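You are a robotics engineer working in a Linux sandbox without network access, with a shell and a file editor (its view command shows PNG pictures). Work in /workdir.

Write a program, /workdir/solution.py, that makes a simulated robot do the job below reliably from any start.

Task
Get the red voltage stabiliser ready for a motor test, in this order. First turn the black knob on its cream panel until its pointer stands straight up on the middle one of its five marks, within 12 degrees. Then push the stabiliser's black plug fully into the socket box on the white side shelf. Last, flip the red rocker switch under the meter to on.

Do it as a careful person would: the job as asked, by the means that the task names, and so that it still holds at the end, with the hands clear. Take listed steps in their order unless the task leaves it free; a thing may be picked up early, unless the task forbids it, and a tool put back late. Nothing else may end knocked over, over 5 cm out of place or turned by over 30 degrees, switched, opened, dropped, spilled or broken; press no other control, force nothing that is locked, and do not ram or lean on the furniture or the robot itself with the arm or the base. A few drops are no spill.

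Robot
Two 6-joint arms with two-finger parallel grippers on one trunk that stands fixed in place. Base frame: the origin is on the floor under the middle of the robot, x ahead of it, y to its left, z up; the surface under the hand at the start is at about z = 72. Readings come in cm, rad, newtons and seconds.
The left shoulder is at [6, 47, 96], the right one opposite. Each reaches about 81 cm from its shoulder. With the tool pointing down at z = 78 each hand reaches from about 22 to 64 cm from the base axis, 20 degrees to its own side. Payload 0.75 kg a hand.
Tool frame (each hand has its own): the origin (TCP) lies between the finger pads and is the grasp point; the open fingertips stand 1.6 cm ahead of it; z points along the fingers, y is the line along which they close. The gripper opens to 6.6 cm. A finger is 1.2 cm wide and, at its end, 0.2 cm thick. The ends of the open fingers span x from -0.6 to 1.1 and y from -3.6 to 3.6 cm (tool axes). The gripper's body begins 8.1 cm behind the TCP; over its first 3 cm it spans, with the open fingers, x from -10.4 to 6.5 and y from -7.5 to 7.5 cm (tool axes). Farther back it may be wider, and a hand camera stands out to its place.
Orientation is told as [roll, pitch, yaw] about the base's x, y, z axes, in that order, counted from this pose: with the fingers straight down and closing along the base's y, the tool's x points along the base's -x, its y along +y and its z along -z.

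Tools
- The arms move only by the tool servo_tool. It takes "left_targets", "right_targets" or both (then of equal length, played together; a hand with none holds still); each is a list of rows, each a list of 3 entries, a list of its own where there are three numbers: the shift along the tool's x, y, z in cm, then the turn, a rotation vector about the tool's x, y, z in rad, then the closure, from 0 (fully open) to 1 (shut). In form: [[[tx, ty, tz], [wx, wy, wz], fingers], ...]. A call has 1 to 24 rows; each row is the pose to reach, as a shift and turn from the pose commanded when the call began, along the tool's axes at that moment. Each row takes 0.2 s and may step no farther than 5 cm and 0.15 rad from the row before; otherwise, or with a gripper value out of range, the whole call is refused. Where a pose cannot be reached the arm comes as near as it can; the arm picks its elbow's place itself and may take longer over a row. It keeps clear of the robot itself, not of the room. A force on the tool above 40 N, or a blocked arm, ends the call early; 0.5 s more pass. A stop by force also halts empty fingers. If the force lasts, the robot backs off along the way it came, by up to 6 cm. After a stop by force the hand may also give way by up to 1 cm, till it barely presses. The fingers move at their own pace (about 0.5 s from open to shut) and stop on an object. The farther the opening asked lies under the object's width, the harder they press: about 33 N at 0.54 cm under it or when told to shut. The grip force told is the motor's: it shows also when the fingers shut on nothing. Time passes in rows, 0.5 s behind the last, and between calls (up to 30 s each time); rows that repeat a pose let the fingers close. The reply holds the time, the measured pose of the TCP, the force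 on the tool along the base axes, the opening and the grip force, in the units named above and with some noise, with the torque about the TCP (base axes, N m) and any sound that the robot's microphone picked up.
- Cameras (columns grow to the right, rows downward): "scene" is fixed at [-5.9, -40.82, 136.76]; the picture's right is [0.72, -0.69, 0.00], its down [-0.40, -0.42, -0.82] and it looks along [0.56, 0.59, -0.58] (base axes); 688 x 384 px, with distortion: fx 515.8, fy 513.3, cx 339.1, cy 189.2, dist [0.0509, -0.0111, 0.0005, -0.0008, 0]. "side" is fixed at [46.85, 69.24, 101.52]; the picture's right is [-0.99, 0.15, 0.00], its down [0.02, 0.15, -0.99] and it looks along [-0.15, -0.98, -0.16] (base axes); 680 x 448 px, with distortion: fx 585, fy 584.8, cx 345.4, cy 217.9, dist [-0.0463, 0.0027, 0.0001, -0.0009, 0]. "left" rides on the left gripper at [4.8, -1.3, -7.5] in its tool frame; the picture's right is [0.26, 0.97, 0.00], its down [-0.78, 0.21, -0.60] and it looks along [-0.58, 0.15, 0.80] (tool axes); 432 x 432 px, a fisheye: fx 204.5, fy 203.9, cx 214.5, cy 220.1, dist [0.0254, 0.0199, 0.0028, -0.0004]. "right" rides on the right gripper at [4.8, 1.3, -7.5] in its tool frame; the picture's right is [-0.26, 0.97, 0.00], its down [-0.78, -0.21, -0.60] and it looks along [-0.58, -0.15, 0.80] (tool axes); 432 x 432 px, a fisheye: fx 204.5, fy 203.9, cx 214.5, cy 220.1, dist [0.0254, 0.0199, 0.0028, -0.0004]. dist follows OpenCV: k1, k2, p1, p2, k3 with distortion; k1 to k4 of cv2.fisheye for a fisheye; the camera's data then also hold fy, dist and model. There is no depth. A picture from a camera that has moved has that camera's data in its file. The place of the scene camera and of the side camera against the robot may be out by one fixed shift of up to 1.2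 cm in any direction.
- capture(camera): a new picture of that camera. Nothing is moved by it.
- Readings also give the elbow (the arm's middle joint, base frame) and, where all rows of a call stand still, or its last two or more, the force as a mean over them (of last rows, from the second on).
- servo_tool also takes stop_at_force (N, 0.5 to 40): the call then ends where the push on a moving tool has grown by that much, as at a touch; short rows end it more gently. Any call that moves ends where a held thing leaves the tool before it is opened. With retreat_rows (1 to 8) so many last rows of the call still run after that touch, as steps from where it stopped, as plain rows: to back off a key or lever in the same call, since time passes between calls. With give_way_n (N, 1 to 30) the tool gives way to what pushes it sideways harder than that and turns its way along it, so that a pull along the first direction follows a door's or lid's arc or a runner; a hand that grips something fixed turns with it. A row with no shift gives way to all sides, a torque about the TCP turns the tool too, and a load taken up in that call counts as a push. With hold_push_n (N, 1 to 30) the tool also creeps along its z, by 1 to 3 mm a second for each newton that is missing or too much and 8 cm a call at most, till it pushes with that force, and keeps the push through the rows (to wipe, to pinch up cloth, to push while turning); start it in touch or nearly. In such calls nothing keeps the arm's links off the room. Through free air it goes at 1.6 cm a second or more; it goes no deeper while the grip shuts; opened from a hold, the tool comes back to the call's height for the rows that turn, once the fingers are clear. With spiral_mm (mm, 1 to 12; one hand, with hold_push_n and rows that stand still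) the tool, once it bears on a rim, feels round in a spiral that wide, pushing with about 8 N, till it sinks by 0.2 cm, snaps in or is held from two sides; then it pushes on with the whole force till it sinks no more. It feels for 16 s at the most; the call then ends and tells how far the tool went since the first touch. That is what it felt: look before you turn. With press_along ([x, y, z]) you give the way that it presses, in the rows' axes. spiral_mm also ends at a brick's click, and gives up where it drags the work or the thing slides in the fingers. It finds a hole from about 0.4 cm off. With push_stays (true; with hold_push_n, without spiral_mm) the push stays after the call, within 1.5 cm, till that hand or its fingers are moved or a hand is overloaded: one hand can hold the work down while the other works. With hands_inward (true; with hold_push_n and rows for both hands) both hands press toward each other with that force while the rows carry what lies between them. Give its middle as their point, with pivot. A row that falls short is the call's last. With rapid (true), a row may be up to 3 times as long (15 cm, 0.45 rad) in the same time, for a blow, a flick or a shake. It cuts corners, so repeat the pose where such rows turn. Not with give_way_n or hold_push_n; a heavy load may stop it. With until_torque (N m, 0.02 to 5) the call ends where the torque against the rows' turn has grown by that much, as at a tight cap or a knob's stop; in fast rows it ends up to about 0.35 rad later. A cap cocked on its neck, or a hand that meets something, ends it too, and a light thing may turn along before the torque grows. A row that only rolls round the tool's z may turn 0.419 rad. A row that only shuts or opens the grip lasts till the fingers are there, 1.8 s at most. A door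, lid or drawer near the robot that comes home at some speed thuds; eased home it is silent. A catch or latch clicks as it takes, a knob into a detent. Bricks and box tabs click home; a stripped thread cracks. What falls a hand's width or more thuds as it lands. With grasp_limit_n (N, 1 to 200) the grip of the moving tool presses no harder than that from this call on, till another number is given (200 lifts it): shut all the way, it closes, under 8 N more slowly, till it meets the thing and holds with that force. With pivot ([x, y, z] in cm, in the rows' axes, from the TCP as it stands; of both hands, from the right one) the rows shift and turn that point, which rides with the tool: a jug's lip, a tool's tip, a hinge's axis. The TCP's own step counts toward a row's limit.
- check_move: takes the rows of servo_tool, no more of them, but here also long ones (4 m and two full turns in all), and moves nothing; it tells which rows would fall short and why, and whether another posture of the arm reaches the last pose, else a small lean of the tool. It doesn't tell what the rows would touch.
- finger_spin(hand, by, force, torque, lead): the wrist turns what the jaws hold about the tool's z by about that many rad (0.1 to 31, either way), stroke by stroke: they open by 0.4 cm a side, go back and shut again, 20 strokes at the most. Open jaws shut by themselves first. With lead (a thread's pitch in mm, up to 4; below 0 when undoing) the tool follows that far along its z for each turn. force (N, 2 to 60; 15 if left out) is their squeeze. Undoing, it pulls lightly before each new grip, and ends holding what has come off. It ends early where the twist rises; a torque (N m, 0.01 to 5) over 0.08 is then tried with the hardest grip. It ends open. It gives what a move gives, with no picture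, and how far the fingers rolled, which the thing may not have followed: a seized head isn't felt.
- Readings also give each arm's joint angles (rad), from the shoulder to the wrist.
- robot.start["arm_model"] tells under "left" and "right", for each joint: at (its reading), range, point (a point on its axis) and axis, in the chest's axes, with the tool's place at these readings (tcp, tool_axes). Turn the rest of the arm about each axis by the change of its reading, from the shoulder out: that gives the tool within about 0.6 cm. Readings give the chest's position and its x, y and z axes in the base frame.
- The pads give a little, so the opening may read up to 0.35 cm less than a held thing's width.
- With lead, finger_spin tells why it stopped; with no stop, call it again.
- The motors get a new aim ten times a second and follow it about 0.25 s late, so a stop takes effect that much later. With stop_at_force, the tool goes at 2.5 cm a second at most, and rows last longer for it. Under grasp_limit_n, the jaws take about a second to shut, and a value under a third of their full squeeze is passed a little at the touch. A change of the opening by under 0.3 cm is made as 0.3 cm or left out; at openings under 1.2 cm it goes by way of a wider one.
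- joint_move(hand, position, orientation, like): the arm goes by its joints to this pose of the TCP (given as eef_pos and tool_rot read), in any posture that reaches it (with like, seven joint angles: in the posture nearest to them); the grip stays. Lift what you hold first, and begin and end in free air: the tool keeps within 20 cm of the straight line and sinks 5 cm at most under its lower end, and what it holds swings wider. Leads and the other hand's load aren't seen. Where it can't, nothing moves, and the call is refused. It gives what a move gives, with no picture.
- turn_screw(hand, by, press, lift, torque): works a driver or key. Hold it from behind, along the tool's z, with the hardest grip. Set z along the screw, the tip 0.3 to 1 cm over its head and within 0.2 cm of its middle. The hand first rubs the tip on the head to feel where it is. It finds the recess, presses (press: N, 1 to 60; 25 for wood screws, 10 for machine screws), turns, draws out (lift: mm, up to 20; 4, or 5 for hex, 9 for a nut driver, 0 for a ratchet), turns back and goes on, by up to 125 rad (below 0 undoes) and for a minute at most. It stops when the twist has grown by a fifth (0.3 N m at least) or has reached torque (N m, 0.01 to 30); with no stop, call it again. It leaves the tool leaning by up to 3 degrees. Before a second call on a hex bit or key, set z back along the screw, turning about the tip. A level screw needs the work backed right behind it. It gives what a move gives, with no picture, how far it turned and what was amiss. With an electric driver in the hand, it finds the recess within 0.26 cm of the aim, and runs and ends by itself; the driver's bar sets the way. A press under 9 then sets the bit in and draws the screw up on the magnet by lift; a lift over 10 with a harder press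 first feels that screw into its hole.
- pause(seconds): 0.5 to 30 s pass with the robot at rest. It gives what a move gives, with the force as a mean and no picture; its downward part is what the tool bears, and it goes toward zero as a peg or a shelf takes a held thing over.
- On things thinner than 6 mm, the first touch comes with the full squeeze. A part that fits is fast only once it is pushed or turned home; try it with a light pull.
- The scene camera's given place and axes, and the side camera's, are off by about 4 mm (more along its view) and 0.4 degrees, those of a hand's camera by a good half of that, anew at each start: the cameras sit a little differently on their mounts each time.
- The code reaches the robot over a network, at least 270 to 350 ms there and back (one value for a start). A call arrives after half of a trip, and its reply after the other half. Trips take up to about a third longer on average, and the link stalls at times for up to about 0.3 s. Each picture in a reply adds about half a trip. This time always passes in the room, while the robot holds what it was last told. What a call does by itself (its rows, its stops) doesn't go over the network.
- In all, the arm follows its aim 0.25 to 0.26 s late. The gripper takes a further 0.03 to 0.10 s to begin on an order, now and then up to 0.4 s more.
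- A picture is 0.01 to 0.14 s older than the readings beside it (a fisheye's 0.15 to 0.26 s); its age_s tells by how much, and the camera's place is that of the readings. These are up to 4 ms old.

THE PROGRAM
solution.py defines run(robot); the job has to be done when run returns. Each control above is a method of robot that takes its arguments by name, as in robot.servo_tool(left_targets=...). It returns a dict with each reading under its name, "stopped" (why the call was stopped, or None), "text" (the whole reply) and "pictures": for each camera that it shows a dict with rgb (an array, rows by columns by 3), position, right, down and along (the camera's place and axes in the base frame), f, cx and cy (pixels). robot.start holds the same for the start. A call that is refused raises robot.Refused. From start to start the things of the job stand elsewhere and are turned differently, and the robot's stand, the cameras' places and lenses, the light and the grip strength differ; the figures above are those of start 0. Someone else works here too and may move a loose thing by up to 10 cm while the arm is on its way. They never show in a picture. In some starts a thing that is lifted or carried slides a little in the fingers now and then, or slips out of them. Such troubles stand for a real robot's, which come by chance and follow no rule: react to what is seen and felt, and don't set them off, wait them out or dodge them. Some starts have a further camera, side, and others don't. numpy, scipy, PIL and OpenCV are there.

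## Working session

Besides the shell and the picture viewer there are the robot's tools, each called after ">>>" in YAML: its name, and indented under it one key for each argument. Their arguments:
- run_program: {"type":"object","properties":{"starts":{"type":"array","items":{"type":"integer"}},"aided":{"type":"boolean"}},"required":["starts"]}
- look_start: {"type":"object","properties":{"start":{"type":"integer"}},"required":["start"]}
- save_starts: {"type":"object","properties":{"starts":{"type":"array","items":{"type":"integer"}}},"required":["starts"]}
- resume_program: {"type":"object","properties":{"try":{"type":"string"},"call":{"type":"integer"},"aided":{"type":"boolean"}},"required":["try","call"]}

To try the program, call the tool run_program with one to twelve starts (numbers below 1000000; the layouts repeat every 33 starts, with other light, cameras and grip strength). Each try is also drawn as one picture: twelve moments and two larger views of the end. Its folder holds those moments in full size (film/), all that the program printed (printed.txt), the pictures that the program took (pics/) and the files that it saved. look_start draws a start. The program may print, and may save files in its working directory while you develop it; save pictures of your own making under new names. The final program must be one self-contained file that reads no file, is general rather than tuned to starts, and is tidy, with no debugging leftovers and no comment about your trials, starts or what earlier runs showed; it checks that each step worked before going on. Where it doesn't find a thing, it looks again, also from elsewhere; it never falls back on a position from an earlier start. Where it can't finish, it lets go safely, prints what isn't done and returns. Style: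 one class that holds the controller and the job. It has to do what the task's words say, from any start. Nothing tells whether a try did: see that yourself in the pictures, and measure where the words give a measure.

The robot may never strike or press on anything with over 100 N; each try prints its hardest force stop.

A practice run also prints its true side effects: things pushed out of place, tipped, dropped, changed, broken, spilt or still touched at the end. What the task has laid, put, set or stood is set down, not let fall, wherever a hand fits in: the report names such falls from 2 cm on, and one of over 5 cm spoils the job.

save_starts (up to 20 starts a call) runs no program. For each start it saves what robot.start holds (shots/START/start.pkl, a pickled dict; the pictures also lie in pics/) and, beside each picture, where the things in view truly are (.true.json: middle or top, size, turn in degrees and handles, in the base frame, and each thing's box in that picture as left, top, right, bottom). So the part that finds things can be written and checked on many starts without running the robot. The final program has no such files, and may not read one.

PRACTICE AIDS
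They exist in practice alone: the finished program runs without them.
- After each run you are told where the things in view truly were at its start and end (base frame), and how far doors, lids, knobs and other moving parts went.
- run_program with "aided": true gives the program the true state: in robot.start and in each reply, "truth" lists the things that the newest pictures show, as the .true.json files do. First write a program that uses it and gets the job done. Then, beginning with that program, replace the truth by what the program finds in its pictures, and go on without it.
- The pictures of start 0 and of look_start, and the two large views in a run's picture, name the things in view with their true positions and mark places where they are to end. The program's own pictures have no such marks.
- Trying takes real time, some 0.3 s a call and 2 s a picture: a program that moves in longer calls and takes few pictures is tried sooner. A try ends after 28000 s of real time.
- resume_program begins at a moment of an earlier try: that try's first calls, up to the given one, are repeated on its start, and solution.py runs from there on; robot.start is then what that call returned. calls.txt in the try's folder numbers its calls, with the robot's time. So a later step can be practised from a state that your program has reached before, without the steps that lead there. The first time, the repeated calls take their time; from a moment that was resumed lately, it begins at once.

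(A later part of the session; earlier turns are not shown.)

View /workdir/runs/039_start314/film.png

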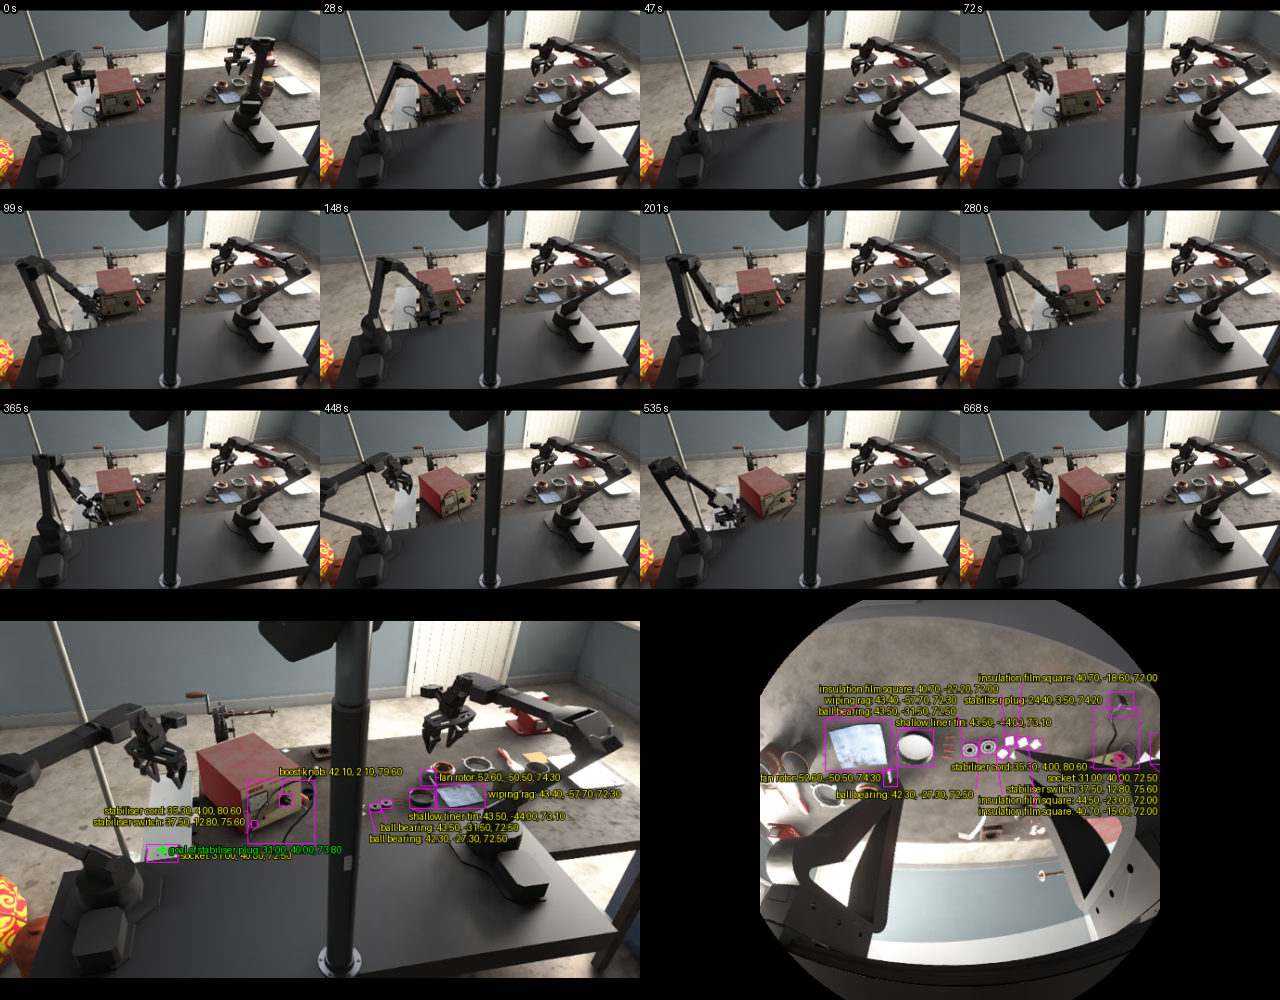

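```bash
cd /workdir && ls && ls src dev && wc -l src/* && cat src/00_head* src/30_arm* src/40_control*
```

```text
dev
pics
runs
shots
solution.py
src
start0
dev:
a10.py
a11.py
a12.py
a13.py
a14.py
a15.py
a16.py
a17.py
a18.py
a2.py
a3.py
a4.py
a5.py
a6.py
a7.py
a8.py
a9.py
b1.py
b2.py
b3.py
base.py
bench.pkl
blob_030_start131_78.txt
blob_037_start215_105.txt
build.sh
c1.py
c10.py
c11.py
c12.py
c13.py
c2.py
c3.py
c4.py
c5.py
c6.py
c7.py
c8.py
c9.py
calib.py
cam.py
core0.py
e1.py
e10.py
e11.py
e2.py
e3.py
e4.py
e5.py
e6.py
e7.py
e8.py
e9.py
ed.py
f1.py
f2.py
f3.pkl
f3.py
f4.py
f5.py
g1.py
g10.py
g11.py
g2.py
g3.py
g4.py
g5.py
g6.py
g7.py
g8.npy
g8.py
g9.py
h1.py
h2.py
h3.py
h4.py
h5.py
h6.py
h7.py
h8.py
held.pkl
hook.py
k1.npz
k1.py
k2.pkl
k2.py
k3.pkl
k3.py
k4.npy
k4.py
kin.py
lib.py
m.png
m2.png
mont.py
n1.py
p1.py
p2.py
p3.py
p4.py
pan.pkl
plot.py
r1.py
r2.py
replay.py
resume.sh
s1.py
s2.py
s3.py
s4.py
s5.py
src_030
src_037
summ.py
t1.py
t2.py
t3.py
tr.py
w.py
w2.py
w3.py
w4.py
w4a.py
x1.py
x2.py
x3.py
xb.sh

src:
00_head.py
10_vision.py
20_shapes.py
30_arm.py
40_control.py
50_look.py
60_knob.py
65_find.py
70_plug.py
80_switch.py
90_run.py
   69 src/00_head.py
  214 src/10_vision.py
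  276 src/20_shapes.py
  148 src/30_arm.py
  263 src/40_control.py
  175 src/50_look.py
   36 src/60_knob.py
   66 src/65_find.py
  243 src/70_plug.py
   45 src/80_switch.py
   49 src/90_run.py
 1584 total
"""Set the stabiliser's knob, plug the stabiliser in and switch it on.

Lengths are in cm and angles in rad. A pose is a 4 x 4 matrix; world poses are in the base frame.
"""
import itertools
import re
from types import SimpleNamespace

import cv2
import numpy as np
from scipy.optimize import least_squares, nnls
from scipy.spatial.transform import Rotation

UP = np.array([0.0, 0.0, 1.0])
HANDS = ("left", "right")
TOOL_DOWN = np.diag([-1.0, 1.0, -1.0])
DEG = np.pi / 180
WIDE, SHUT = 6.6, 0.0
PATIENCE = 10  # the job is given up after this many troubles


def unit(v):
    v = np.asarray(v, float)
    return v / np.maximum(np.linalg.norm(v, axis=-1, keepdims=True), 1e-12)


def pose(shift=(0, 0, 0), turn=(0, 0, 0)):
    """A pose from a shift and a rotation vector or matrix."""
    turn = np.asarray(turn, float)
    T = np.eye(4)
    T[:3, :3] = turn if turn.ndim == 2 else cv2.Rodrigues(turn)[0]
    T[:3, 3] = shift
    return T


def inv(T):
    return pose(-T[:3, :3].T @ T[:3, 3], T[:3, :3].T)


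def rotvec(T):
    return Rotation.from_matrix(T[:3, :3]).as_rotvec()


def apply(T, points):
    return np.asarray(points, float) @ T[:3, :3].T + T[:3, 3]


def facing(place, z, x):
    """The pose at `place` with this z axis and its x axis as near to `x` as can be."""
    z = unit(z)
    x = unit(np.asarray(x, float) - z * np.dot(x, z))
    return pose(place, np.column_stack([x, np.cross(z, x), z]))


def blend(A, B, t):
    step = inv(A) @ B
    return A @ pose(t * step[:3, 3], t * rotvec(step))


def gap(A, B):
    """Distance and angle between two poses."""
    return np.linalg.norm(A[:3, 3] - B[:3, 3]), np.linalg.norm(rotvec(inv(A) @ B))


def box_distance(points, T, low, high):
    local = apply(inv(T), points)
    out = np.maximum(np.asarray(low) - local, local - np.asarray(high))
    return np.linalg.norm(np.maximum(out, 0), axis=-1) + np.minimum(out.max(-1), 0)



# ---------------------------------------------------------------------------- the arms
# Joints, from the shoulder out: waist, shoulder, elbow, forearm roll, wrist pitch, wrist roll.

# How far the command has to lead each joint while its angle falls (first row) or rises.
# Lifting at the shoulder takes a lead that grows with the load; it is given for an elbow 19 cm ahead.
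LAG = np.array([[-3, -33, -7, -5, -8, -3], [3, 10, 10, 3, 3, 5]]) / 1000
STIFFNESS = np.array([50, 240, 350, 20, 80, 20]) * 100  # N cm per rad
STRAIGHT = 0.12  # a wrist that is bent less than this can't be steered by poses of the tool


def camera_place(pic):
    left, _, right = np.linalg.svd(np.column_stack([pic["right"], pic["down"], pic["along"]]))
    return pose(pic["position"], left @ right)


def tool_reading(readings, hand):
    turn = Rotation.from_euler("xyz", readings[hand + "_tool_rot"]).as_matrix()
    return pose(readings[hand + "_eef_pos"], turn @ TOOL_DOWN)


def describe_arm(start, hand):
    """The arm's build, and its state as the controller keeps it."""
    model = start["arm_model"][hand]
    points, axes = np.array(model["point"]), np.array(model["axis"])
    upper, fore, tool = points[3] - points[1], points[5] - points[3], model["tcp"] - points[5]
    sign = np.sign([axes[0, 2], 1, 1, axes[4] @ fore, 1, axes[6] @ tool])
    heading = sign[0] * model["at"][0]
    aim = tool_reading(start, hand)
    return SimpleNamespace(
        hand=hand, sign=sign, shoulder=points[1] + start["chest position"],
        links=np.linalg.norm([upper, fore, tool], axis=1),
        crook=np.arctan2(upper[:2] @ (np.cos(heading), np.sin(heading)), upper[2]) - model["at"][1],
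        limits=np.sort(np.delete(model["range"], 2, 0) * sign[:, None], 1),
        told_mount=inv(aim) @ camera_place(start["pictures"][hand]), mount=None,
        offset=np.zeros(6), calibrated=False, lag=LAG.copy(), aim=aim, closure=0.0, holding=0.0)


def chain(arm, q):
    """Tool poses, elbows and wrists for rows of joint angles."""
    q = np.atleast_2d(q)

    def link(length, slope):
        return length * np.column_stack([np.sin(slope) * np.cos(q[:, 0]),
                                         np.sin(slope) * np.sin(q[:, 0]), np.cos(slope)])

    elbows = arm.shoulder + link(arm.links[0], q[:, 1] + arm.crook)
    wrists = elbows + link(arm.links[1], q[:, 1] + q[:, 2])
    turns = (Rotation.from_euler("ZY", np.column_stack([q[:, 0], q[:, 1] + q[:, 2]]))
             * Rotation.from_euler("ZYZ", q[:, 3:])).as_matrix()
    tools = np.tile(np.eye(4), (len(q), 1, 1))
    tools[:, :3, :3], tools[:, :3, 3] = turns, wrists + arm.links[2] * turns[:, :, 2]
    return tools, elbows, wrists


def forward(arm, q):
    return chain(arm, q)[0][0]


def twist(A, B):
    """The shift and turn from pose A to pose B, in A's axes."""
    step = inv(A) @ B
    return np.r_[step[:3, 3], rotvec(step)]


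def point_slopes(arm, q, point):
    """How a point of the tool moves with each joint, a row for each."""
    places = (chain(arm, np.vstack([q, q + 1e-4 * np.eye(6)]))[0] @ np.r_[point, 1])[:, :3]
    return (places[1:] - places[0]) / 1e-4


def polished(arm, q, T):
    """The joint angles q, corrected a little so that they give the tool pose T."""
    tools = chain(arm, np.vstack([q, q + 1e-5 * np.eye(6)]))[0]
    weight = np.repeat([1.0, 20.0], 3)
    slopes = np.array([twist(tools[0], tool) * weight for tool in tools[1:]]) / 1e-5
    return q + np.linalg.solve(slopes @ slopes.T + 4 * np.eye(6), slopes @ (twist(tools[0], T) * weight))


def slack(arm, q):
    """How far the joints are from their stops and the elbow from being too straight.

    A stretched arm reads its own friction as a force that is large enough to stop it.
    """
    read = q - arm.offset
    return min((read - arm.limits[:, 0]).min(), (arm.limits[:, 1] - read).min(),
               (read[2] - arm.crook - 0.6) / 2)


def postures(arm, T, margin=0.04):
    """The joint angles, with the wrist bent either way, that give the tool pose T."""
    upper, fore, tool = arm.links
    wrist = T[:3, 3] - tool * T[:3, 2] - arm.shoulder
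    span = np.linalg.norm(wrist)
    if not 10 < span < upper + fore - 0.05:
        return []
    heading = np.arctan2(wrist[1], wrist[0])
    lift = np.arccos(wrist[2] / span) - np.arccos((upper ** 2 + span ** 2 - fore ** 2) / (2 * upper * span))
    bend = np.pi - np.arccos((upper ** 2 + fore ** 2 - span ** 2) / (2 * upper * fore))
    M = (pose(turn=UP * heading) @ pose(turn=(0, lift + bend, 0)))[:3, :3].T @ T[:3, :3]
    both = [np.array([heading, lift - arm.crook, bend + arm.crook,
                      np.arctan2(way * M[1, 2], way * M[0, 2]), way * np.arccos(np.clip(M[2, 2], -1, 1)),
                      np.arctan2(way * M[2, 1], -way * M[2, 0])]) for way in (1, -1)]
    return [q for q in both if slack(arm, q) >= margin]


def follow(arm, q, poses, margin=0.0):
    """The joint angles through these poses from q on, or None if the arm can't follow them."""
    path = []
    for T in poses:
        options = [p for p in postures(arm, T, margin) if np.abs(p - q).max() < 0.7]
        if not options:
            return None
        q = options[0]
        path.append(q)


def line(A, B, step=0.7, turn=0.05):
    """Poses along the straight way from A (left out) to B."""
    count = int(max(np.divide(gap(A, B), (step, turn)))) + 1
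    return [blend(A, B, (k + 1) / count) for k in range(count)]


def joint_line(arm, a, b, step=3.0, turn=0.11):
    tools = chain(arm, np.linspace(a, b, 7))[0]
    far, angle = 6 * np.max([gap(A, B) for A, B in zip(tools, tools[1:])], 0)
    count = int(max(far / step, angle / turn, np.abs(b - a).max() / 0.2)) + 1
    return np.linspace(a, b, count + 1)[1:]


def balls(arm, q, opening):
    """Spheres (centres for each row of q, radii) that fill the arm; 13 for fingers and load first."""
    finger = [(0.25, 0.1, 1.1, 0.5), (0, 0.3, -0.8, 1), (-1, 0.6, -3.3, 1.2), (1, 0.6, -3.3, 1.2),
              (-1.8, 1, -5.8, 1.4), (1.8, 1, -5.8, 1.4)]
    hand = np.array(
        [(x, side * (opening / 2 + y), z, r) for side in (-1, 1) for x, y, z, r in finger]
        + [(1.2, 0, 2, 2) if arm.holding else (0, 0, -9, 1)]
        + [(x, y, -9.6, 1.6) for x in (-1.8, 1.8) for y in (-6.2, -3, 0, 3, 6.2)]
        + [(x, y, z, 1.5) for y in (-1.1, 1.1) for x, z in ((-9, -10.3), (-7, -9.6), (-8.6, -12.5))]
        + [(5, arm.told_mount[1, 3], -8.3, 1.7), (0, 0, -13, 3.5), (0, 0, -17, 3.3), (-5, 0, -13, 2)])
    tools, elbows, wrists = chain(arm, q)
    t = np.linspace(0, 1, 7)[:, None]
    centres = np.concatenate([hand[:, :3] @ tools[:, :3, :3].transpose(0, 2, 1) + tools[:, None, :3, 3],
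                              elbows[:, None] + t * (wrists - elbows)[:, None],
                              arm.shoulder + t[3:] * (elbows - arm.shoulder)[:, None]], 1)
    return centres, np.r_[hand[:, 3], np.full(11, 3.5)]


def aimed(target, heading, pitch, distance):
    """A tool pose that points at a target from this far, with the camera on its lower side."""
    level = np.array([np.cos(heading), np.sin(heading), 0])
    z = level * np.cos(pitch) - UP * np.sin(pitch)
    return facing(target - distance * z, z, -level - UP)


def rests(arm):
    """Tool poses, high up and near the shoulder, in which an arm is out of the way."""
    inward = -np.sign(arm.shoulder[1])
    return [aimed(arm.shoulder + (reach * np.cos(turn), inward * reach * np.sin(turn), 8), inward * turn, 75 * DEG, 0)
            for turn in (0.4, 0.7, 1.0) for reach in (23, 19)]


def backed(T, distance):
    return T @ pose((0, 0, -distance))


def lifted(T, height):
    return pose(UP * height) @ T


def bearing(v):
    return np.arctan2(v[1], v[0])


class Job:
    """Controls the two arms and does the job with them.

    Joint angles and tool poses in here are the true ones: the readings plus the joint offsets
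    that the hand cameras have shown. A step that can't be finished raises RuntimeError.
    """

    def __init__(self, robot):
        self.robot, self.now = robot, robot.start
        self.left, self.right = self.arms = [describe_arm(robot.start, hand) for hand in HANDS]
        self.panel = self.socket = self.plug = self.grip = None
        self.sightings, self.false_sockets, self.heard = [], [], []
        self.knob_set = self.latched = self.powered = False
        self.restands = self.troubles = 0

    # ------------------------------------------------------------------------ moving

    def joints(self, arm, reading=None):
        reading = tool_reading(self.now, arm.hand) if reading is None else reading
        return polished(arm, np.delete(self.now[arm.hand + "_joint angles"], 2) * arm.sign, reading) + arm.offset

    def tool(self, arm):
        return forward(arm, self.joints(arm))

    def opening(self, arm):
        return self.now[arm.hand + "_opening"]

    def held(self, arm):
        """The pose of the plug in this hand."""
        return self.tool(arm) @ inv(self.grip)

    def take_reply(self, arm, reply, aim):
        """Keep track of the command, the sounds and the load; tells whether the move ran to its end.

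        The plug snaps as it goes home and pops if it comes out again.
        """
        self.now = reply
        arm.aim = tool_reading(reply, arm.hand) if reply["stopped"] else aim
        for sound in re.findall(r"\w+", " ".join(re.findall(r"(?m)^heard(.*)", reply["text"]))):
            self.heard.append(sound)
            self.latched = {"snap": True, "pop": False}.get(sound, self.latched)
        if arm.holding and self.opening(arm) < arm.holding - 0.5:
            arm.holding, self.plug = 0, self.held(arm)
            raise RuntimeError("the plug has slipped out of the fingers")
        return not reply["stopped"]

    def send(self, arm, poses):
        """Command these poses, one a row; tells whether all of them were played."""
        steps, self.heard = [], []
        for A, B in zip([arm.aim] + poses, poses):
            steps += line(A, B, 4.8, 0.145)
        for first in range(0, len(steps), 24):
            part = steps[first:first + 24]
            rows = [twist(arm.aim, T).reshape(2, 3).tolist() + [arm.closure] for T in part]
            if not self.take_reply(arm, self.robot.servo_tool(**{arm.hand + "_targets": rows}), part[-1]):
                return False
            if "out of reach" in self.now["text"]:
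                # Where the command has ended is unknown, so set it anew.
                arm.aim = tool_reading(self.now, arm.hand)
                self.swing(arm, self.joints(arm))
                return False
        return True

    def swing(self, arm, q):
        """Go by the joints to a posture close by."""
        command = q - arm.offset + arm.lag.mean(0)
        T = forward(arm, command)
        reply = self.robot.joint_move(
            hand=arm.hand, position=T[:3, 3].tolist(), like=np.insert(command * arm.sign, 2, 0).tolist(),
            orientation=Rotation.from_matrix(T[:3, :3] @ TOOL_DOWN).as_euler("xyz").tolist())
        return self.take_reply(arm, reply, T)

    def drive(self, arm, path, free=True):
        """Play a path of joint angles, with each joint led by the lag that its friction causes.

        In free air, what is left of the way at the end corrects the lags.
        """
        turned, way, commands = self.joints(arm), np.zeros(6), []
        for q in path:
            way = np.where(np.abs(q - turned) > 0.0015, np.sign(q - turned), way)
            turned = np.where((q - turned) * way > 0, q, turned)
            load, lag = max(arm.links[0] * np.sin(q[1] + arm.crook) + 18, 5) / 37, arm.lag.copy()
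            lag[0, 1] *= load
            commands.append(q - arm.offset + lag.mean(0) + way * (lag[1] - lag[0]) / 2)
        played = self.send(arm, list(chain(arm, commands + commands[-1:] * 2)[0]))
        if played and free and load > 0.6 and not self.heard:
            short = (path[-1] - self.joints(arm)) * (0.6, 0.8, 0.6, 0.15, 0.25, 0.15)
            arm.lag = np.clip(arm.lag + short * [way < 0, way > 0], LAG - 0.02, LAG + 0.02)
        return played

    def glide(self, arm, *goals, free=True, step=0.7):
        """Move the tool along straight lines, by this far a row."""
        poses = [T for A, B in zip((self.tool(arm),) + goals, goals) for T in line(A, B, step)]
        path = follow(arm, self.joints(arm), poses)
        if path is None:
            raise RuntimeError(f"the {arm.hand} arm can't follow a straight line")
        return self.drive(arm, path, free)

    def settle(self, arm, goal, within=0.2, point=(0, 0, 0), tries=5):
        """Go straight to a pose and correct with the big joints until a point of the tool is there."""
        self.glide(arm, goal)
        for _ in range(tries):
            q = self.joints(arm)
            miss = apply(goal, point) - apply(forward(arm, q), point)
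            if np.linalg.norm(miss) < within or self.heard:
                return
            q[:3] += np.linalg.solve(point_slopes(arm, q, point)[:3].T, miss)
            self.drive(arm, [q])

    def set_fingers(self, arm, opening):
        closure = 1 - opening / WIDE
        if closure != arm.closure:
            arm.closure = closure
            self.send(arm, [arm.aim] * 4)

    def let_go(self, arm, opening=WIDE):
        """Stop pushing, open the fingers this far, draw them back or else up, and open them wide."""
        tool, arm.holding = self.tool(arm), 0
        self.drive(arm, [self.joints(arm)], free=False)
        self.set_fingers(arm, opening)
        for goal in (backed(tool, 4), lifted(backed(tool, 2.5), 2), backed(tool, 2), lifted(tool, 2)):
            path = follow(arm, self.joints(arm), line(tool, goal))
            if path is not None and self.drive(arm, path):
                break
        self.set_fingers(arm, WIDE)

    def clearance(self, arm, path, reaching=False, floor=LOOSE_HEIGHT):
        """The free room round the arm at each posture.

        With `reaching`, the fingers and what they hold don't count. Up to `floor` over the bench
        there may be loose things.
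        """
        centres, radii = balls(arm, path, arm.holding or WIDE * (1 - arm.closure))
        boxes = [(np.eye(4), (-20, -58, 78), (17.6, 58, 84))]
        if self.panel is not None:
            boxes += [(self.panel, *CASE), (self.panel, KNOB - (1.9, 1.9, 0), KNOB + (1.9, 1.9, 2.4))]
        if self.socket is not None:
            boxes += [(self.socket, (-4.7, -4.7, -9), (4.7, 4.7, 0)), (self.socket, *PIPE)]
        room = np.min([box_distance(centres, *box) for box in boxes], 0)
        other = self.right if arm is self.left else self.left
        others, other_radii = balls(other, self.joints(other), WIDE)
        apart = np.linalg.norm(centres[:, :, None] - others[0], axis=-1) - other_radii - 2
        room = np.min([room, apart.min(-1), centres[..., 2] - BENCH - floor], 0) - radii
        return room[:, 13 * reaching:].min(1)

    def route(self, arm, goal, want):
        """A path of joint angles to `goal` that keeps `want` clear, or nearly what its ends have."""
        start = self.joints(arm)
        ends, rooms = chain(arm, [start, goal])[0], self.clearance(arm, [start, goal])

        def through(*stops):
            stops = [q for q in stops if q is not None]
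            path = np.vstack([joint_line(arm, a, b) for a, b in zip(stops, stops[1:])])
            away = np.linalg.norm(chain(arm, path)[0][:, None, :3, 3] - ends[:, :3, 3], axis=-1)
            need = np.minimum((rooms - 0.3 + 0.15 * away).min(1), want)
            return path if (self.clearance(arm, path) >= need).all() else None

        def raised_from(q, back, up):
            path = follow(arm, q, line(forward(arm, q), lifted(backed(forward(arm, q), back), up), 2), 0.03)
            return None if path is None or back + up == 0 else path[-1]

        lifts = [(0, 0), (5, 0), (3, 5), (0, 10), (6, 12)]
        for via in [None] + postures(arm, rests(arm)[0])[:1]:
            for first, last in sorted(itertools.product(lifts, lifts), key=np.sum):
                path = through(start, raised_from(start, *first), via, raised_from(goal, *last), goal)
                if path is not None:
                    return path
        random = np.random.default_rng(0)
        for spread in np.linspace(0.1, 0.6, 150):
            via = (start + goal) / 2 + spread * random.normal(size=6)
            if slack(arm, via) > 0.05:
                path = through(start, raised_from(start, 4, 2), via, raised_from(goal, 4, 2), goal)
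                if path is not None:
                    return path
        return None

    def margin(self, arm):
        """The room to keep: more while the arm's offsets aren't known."""
        return 2.5 if arm.calibrated else 4.5

    def cruise(self, arm, path):
        """Play a path in free air. Rows can't take the wrist through its straight posture, so it swings there."""
        bend = np.r_[self.joints(arm)[4], path[:, 4]] - arm.offset[4]
        across = np.flatnonzero(bend[1:] * np.sign(bend[0]) < -STRAIGHT)
        if not len(across):
            return self.drive(arm, path)
        last = across[0]
        first = max(np.flatnonzero(bend[:last + 1] * np.sign(bend[0]) > STRAIGHT), default=0)
        return ((first == 0 or self.drive(arm, path[:first])) and self.swing(arm, path[last])
                and self.cruise(arm, path[min(last + 1, len(path) - 1):]))

    def travel(self, arm, goal):
        """Go to a posture through free air; tells whether there was a way."""
        for _ in range(3):
            path = self.route(arm, goal, self.margin(arm))
            if path is None:
                return False
            self.cruise(arm, path)
            if self.now["stopped"]:
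                raise RuntimeError(f"the {arm.hand} arm met something on its way")
            if np.abs(self.joints(arm) - goal).max() < 0.3:
                return True
        return False

    def visit(self, arm, poses, room=None):
        """Go to the first of these tool poses that is in reach and has room."""
        room = self.margin(arm) - 1 if room is None else room
        for T in poses:
            options = [q for q in postures(arm, T) if abs(q[3]) < 2.2 and abs(q[4]) > 1.5 * STRAIGHT]
            for q in sorted(options, key=lambda q: np.abs(q - self.joints(arm)).sum()):
                if self.clearance(arm, q)[0] >= room and self.travel(arm, q):
                    return True
        return False

    def park(self, arm):
        """Draw the arm back, out of the other one's way."""
        if min(gap(self.tool(arm), T)[0] for T in rests(arm)) > 3 and not self.visit(arm, rests(arm), 5):
            raise RuntimeError(f"the {arm.hand} arm has no way back")

    def plan(self, arm, poses, floor=LOOSE_HEIGHT, least=0.4):
        """The best way to lead the tool through these poses with `least` room: merit and first posture."""
        best = -np.inf, None
        steps = [T for A, B in zip(poses, poses[1:]) for T in line(A, B, 2, 0.15)]
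        for q in postures(arm, poses[0]):
            path = follow(arm, q, steps, 0.05)
            if path is None:
                continue
            path = np.vstack([q, path])
            room = self.clearance(arm, path, True, floor).min()
            if room > least:
                straight_wrist = max(0.3 - np.abs(path[:, 4]).min(), 0)
                stretched = max(0.2 - min(slack(arm, p) for p in path), 0)
                merit = min(room, 2) - 8 * straight_wrist - 8 * stretched - 0.4 * np.abs(path[:, 3]).max()
                best = max(best, (merit, q), key=lambda option: option[0])
        return best
```

```bash
cd /workdir && cat src/70_plug*
```

```text
    # ------------------------------------------------------------------------ taking the plug

    def socket_plan(self, grip, least=0.4):
        """The best way to put the plug in with this grip: merit, first posture, turn in the socket."""
        options = []
        for turn in (0, np.pi):
            seat = self.socket @ pose(UP * SEATED, UP * turn) @ grip
            options.append(self.plan(self.left, [lifted(seat, 4), seat, backed(seat, 3)], 1, least) + (turn,))
        return max(options, key=lambda option: option[0])

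    def socket_grips(self):
        """The grips with which the plug can be put in, each with its merit."""
        grips = [plug_grip(side, tilt * DEG) for side in (1, -1) for tilt in (35, 31, 39, 43)]
        return [(merit, grip) for grip in grips for merit in self.socket_plan(grip)[:1] if merit > -1]

    def take_plan(self, arm, plug, grip, opening):
        """The way to take the plug with this grip, or with one a little higher if that has no room.

        Gives the merit, the first posture and the grip.
        """
        solids = [(self.panel, *CASE)] + [(self.socket, *box) for box in FURNITURE]
        for higher in (0, 0.3, 0.55) if opening > 4 else (0,):
            tool = plug @ lifted(grip, higher)
            fingers = np.vstack([apply(backed(tool, back), finger_edges(opening)) for back in (0, 1, 2)])
            if min(box_distance(fingers, *solid).min() for solid in solids) > 0.15:
                poses = [backed(tool, 5), tool, lifted(tool, max(CARRY_HEIGHT - plug[2, 3], 1.5))]
                merit, q = self.plan(arm, poses, np.clip(plug[2, 3] - BENCH, 0, 3))
                return merit - higher, q, lifted(grip, higher)
        return -np.inf, None, grip

    def pick_plan(self, plug, grips, turns=(0,)):
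        """The best of these grips for taking the plug: merit, first posture, grip.

        The hand may come askew by one of these turns; the shutting fingers then turn the plug.
        """
        options = [(-np.inf, None, None)]
        for (worth, grip), turn in itertools.product(grips, turns):
            merit, q, grip = self.take_plan(self.left, plug, pose(turn=UP * turn * DEG) @ grip, WIDE)
            options.append((min(merit, worth) + 0.2 * (merit + worth) - 0.04 * abs(turn), q, grip))
        return max(options, key=lambda option: option[0])

    def take_plug(self, arm, plug, q, grip, opening=WIDE):
        """Go to the plug, looking at it on the way, shut the fingers on it and lift it."""
        if not self.travel(arm, q):
            raise RuntimeError("there is no way to the plug")
        for back in (2.3, 0):
            plug, fit = self.see_plug(self.look(arm), plug)
            if fit < 0.48:
                raise RuntimeError("the plug isn't where it was")
            if not back:
                self.set_fingers(arm, opening)
            self.settle(arm, backed(plug @ grip, back), 0.25)
        self.set_fingers(arm, SHUT)
        if abs(self.opening(arm) - (3.3 if opening > 4 else 0.9)) > 0.5:
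            self.let_go(arm, opening)
            raise RuntimeError("the fingers missed the plug")
        arm.holding, self.grip = self.opening(arm), inv(plug) @ self.tool(arm)
        self.lift_plug(arm)

    def lift_plug(self, arm):
        rise = CARRY_HEIGHT - self.held(arm)[2, 3]
        if rise > 0.5:
            self.glide(arm, lifted(self.tool(arm), rise), free=False)

    def carry(self, arm, q):
        """Take what the hand holds to a posture, straight if the arm can do that."""
        path = follow(arm, self.joints(arm), line(self.tool(arm), forward(arm, q), 1.5, 0.08), 0.03)
        if path is None or np.abs(path[-1] - q).max() > 0.1 or self.clearance(arm, path, floor=0).min() < 0.5:
            return self.travel(arm, q)
        return self.drive(arm, path)

    def stands(self, plug, grips):
        """Poses on the bench from which these grips can take the plug, however its cord turns it.

        Gives the best ones, each with its worth: less near the edge, over which the cord may pull it.
        """
        turns, stands = np.arange(-80, 81, 20), []
        middle = np.clip(apply(inv(self.panel), plug[:3, 3]), (-8, PIN_END, 10), (0, PIN_END, 21))
        for x, z in itertools.product((-2.5, 0, 2.5, 5), (-3, 0, 3)):
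            place = apply(self.panel, middle + (x, 0, z))
            poses = [pose(place, UP * (bearing(plug[:3, 0]) + turn * DEG)) for turn in turns]
            merits = np.clip([self.pick_plan(T, grips)[0] for T in poses], 0, 1)
            cost = 0.25 * gap(plug, poses[0])[0] + max(apply(inv(self.socket), place)[0] - BENCH_EDGE + 8, 0)
            for turn, T in zip(turns[2:-2], poses[2:-2]):
                likely = np.exp(-((turns - 0.7 * turn) / 35) ** 2) + 0.05
                stands.append((10 * np.average(merits, weights=likely) - cost - 0.02 * abs(turn), T))
        return sorted(stands, key=lambda stand: -stand[0])[:24]

    def stand_plan(self, arm, grip, stands):
        """The best way to set the plug down on one of these stands: merit, first posture, stand."""
        options = []
        for worth, stand in stands:
            merit, q = self.plan(arm, [lifted(stand @ grip, 2.5), stand @ grip, backed(stand @ grip, 4)], 2)
            options.append((min(merit, 1) + worth, q, stand))
        return max(options, key=lambda option: option[0])

    def stand_plug(self, arm, stands):
        """Set the plug down on the bench, leaning if it has turned too far in the fingers."""
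        self.lift_plug(arm)
        for lean in (0, 20, -20, 40, -40):
            tip = pose(-UP * PIN_END, (lean * DEG, 0, 0)) @ pose(UP * PIN_END)
            _, q, stand = self.stand_plan(arm, self.grip, [(worth, T @ tip) for worth, T in stands])
            if q is not None and self.carry(arm, q):
                self.glide(arm, stand @ self.grip, free=False)
                self.plug = stand
                self.let_go(arm)
                return
        raise RuntimeError("there is no place to set the plug down")

    def restand_plan(self, plug, stands):
        """The best way to take the plug for setting it down again: arm, first posture, grip, opening."""
        holds = [(0.02 * tilt + 0.1 * opening, plug_grip(side, tilt * DEG), opening)
                 for side in (1, -1) for tilt in (35, 25, 12) for opening in (WIDE, 4.8)]
        holds += [(-2 - 0.02 * abs(roll), sleeve_grip(side, tilt * DEG, roll * DEG), 2.4)
                  for side, tilt in ((1, 40), (1, 25), (1, 10), (-1, 10), (-1, 25)) for roll in (0, 15, -15, 30, -30)]
        options = [(-np.inf,)]
        for arm, (worth, grip, opening) in itertools.product(self.arms, holds):
            merit, q, grip = self.take_plan(arm, plug, grip, opening)
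            if q is not None:
                options.append((min(merit, 1) + worth + self.stand_plan(arm, grip, stands)[0], arm, q, grip, opening))
        best = max(options, key=lambda option: option[0])
        if np.isinf(best[0]):
            raise RuntimeError("the plug is out of reach")
        return best[1:]

    def restand_plug(self, plug, grips):
        """Move a plug that can't be taken for the socket as it stands."""
        self.restands += 1
        self.park(self.left)
        stands = self.stands(plug, grips)
        arm, q, grip, opening = self.restand_plan(plug, stands)
        if not arm.calibrated:
            self.study_panel(arm)
        self.take_plug(arm, plug, q, grip, opening)
        self.stand_plug(arm, stands)

    # ------------------------------------------------------------------------ plugging in

    def see_held(self, arm, view):
        """Measure how the plug sits in the fingers, where it may have slid."""
        tool, held = view.place @ inv(arm.mount), inv(self.grip)
        guess = tool @ facing(held[:3, 3] * (1, 0, 1), held[:3, 2] * (1, 0, 1), held[:3, 0] * (0, 1, 0))
        plug, fit = self.fit(view, plug_shape, guess, (0.06, 0.3, 0.3, 0.12, 0.03, 0.03), 15)
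        if fit < 0.75:
            wider = self.fit(view, plug_shape, guess, (0.06, 0.8, 0.8, 0.4, 0.03, 0.03), 30)
            plug, fit = max((plug, fit + 0.04), wider, key=lambda found: found[1])
        if fit < 0.45:
            raise RuntimeError("the plug can't be made out in the fingers")
        self.grip = inv(plug) @ tool
        hide_plug(view, plug)

    def align_plug(self, arm, turn):
        """Hold the pins straight over the holes; gives the socket's pose as the hand sees it."""
        socket = self.socket @ pose(turn=UP * turn)
        for height in (PIN_END + 1.5, PIN_END + 0.8, PIN_END + 0.8, PIN_END + 0.8):
            self.settle(arm, lifted(socket, height) @ self.grip, 0.2, inv(self.grip)[:3, 3])
            view = self.look(arm)
            self.see_held(arm, view)
            seen = self.see_socket(arm, view)
            socket = pose((self.socket if seen is None else seen)[:3, 3], self.socket[:3, :3]) @ pose(turn=UP * turn)
            far, askew = gap(self.held(arm), lifted(socket, PIN_END + 0.8))
            if far < 0.4 and askew < 3 * DEG:
                break
        return socket

    def clear_face(self, arm, socket, nearer, rise):
        """Draw the plug off toward the bench and bring it back low: that lays the cord beside the holes."""
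        for aside in (-7, -5):
            poses = [pose(self.socket[:3, :3] @ (x, y, PIN_END + height)) @ socket @ self.grip
                     for x, y, height in ((0, 0, rise), (aside, nearer, rise), (aside, nearer, 0.6), (0, 0, 0.6))]
            if self.plan(arm, [self.tool(arm)] + poses, 1, 0)[1] is not None:
                self.glide(arm, *poses[:3], step=1.5)
                self.glide(arm, poses[3])
                return

    def push_plug(self, arm, socket):
        """Lower the plug and push it home; if it gives way without a snap, wiggle it to find the holes.

        The soft joints are each led by as much as makes the push a straight one.
        """
        inward, middle = bearing(arm.shoulder - socket[:3, 3]), inv(self.grip)[:3, 3]

        def over(height, aside=0.1, way=0.0):
            return pose((aside * np.cos(inward + way), aside * np.sin(inward + way), height)) @ socket @ self.grip

        for height, within in ((PIN_END, 0.25), (SEATED + 0.5, 0.13)):
            self.settle(arm, over(height), within, middle)
        q = polished(arm, self.joints(arm), over(SEATED - 0.3))
        for force in range(0, 28, 3):
            x, y, z = apply(inv(socket) @ self.tool(arm), middle)
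            if not self.latched and z > SEATED - 0.35 and np.hypot(x, y) < 0.5:
                self.drive(arm, [q - point_slopes(arm, q, middle) @ UP * force / STIFFNESS], free=False)
        for aside, way in [(0.1, 0)] + [(0.35, way * DEG) for way in range(0, 360, 60)]:
            if not self.latched:
                self.glide(arm, over(SEATED - 0.2, aside, way), free=False)

    def insert_plug(self, arm):
        """Carry the plug over and push it home; after a miss, lift it, aim again and clear the way."""
        self.see_held(arm, self.look(arm))
        if apply(self.grip, FINGERTIP)[2] > 0.75:
            raise RuntimeError("the plug has slid too far in the fingers")
        _, q, turn = self.socket_plan(self.grip, 0)
        if q is None or not self.carry(arm, q):
            raise RuntimeError("there is no way to the socket with this grip")
        for detour in (None, (4, 1.5), (0, 1.5), (0, 14), (4, 1.5)):
            socket = self.align_plug(arm, turn)
            if detour:
                self.clear_face(arm, socket, *detour)
            self.push_plug(arm, socket)
            if not self.latched:
                self.glide(arm, lifted(self.tool(arm), 2.5), free=False, step=0.4)
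            if self.latched:
                return
        raise RuntimeError("the plug doesn't go home")

    def plug_shows(self, arm, seat):
        """Whether the plug is seen in its seat, from where the hand is or else from other sides."""
        target = seat[:3, 3]
        for turn in (None, 20, -20, 0):
            if turn is None or self.view_from(arm, target, bearing(target - arm.shoulder), (turn,), (50, 60), (7, 10)):
                if self.fit(self.look(arm), plug_shape, seat, [0.3] * 3 + [0.03] * 3, 15)[1] > 0.5:
                    return True
        return False

    def plug_in(self):
        """Put the plug in with the hand on the socket's side, or first stand it where that hand can."""
        arm, views = self.left, self.room_views()
        if not arm.calibrated or not self.sighted("panel"):
            self.study_panel(arm)
        if self.sighted("socket") < 2:
            self.study_socket(arm)
        grips = self.socket_grips()
        self.find_plug(arm, views)
        merit, q, grip = self.pick_plan(self.plug, grips, (0, 9, -9))
        if merit < 0.3 - 0.7 * self.restands:
            self.restand_plug(self.plug, grips)
        else:
            self.take_plug(arm, self.plug, q, grip)
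            self.insert_plug(arm)
            self.plug = self.held(arm)
            self.let_go(arm, arm.holding + 1.3)
            self.latched = self.latched and self.plug_shows(arm, self.plug)
```

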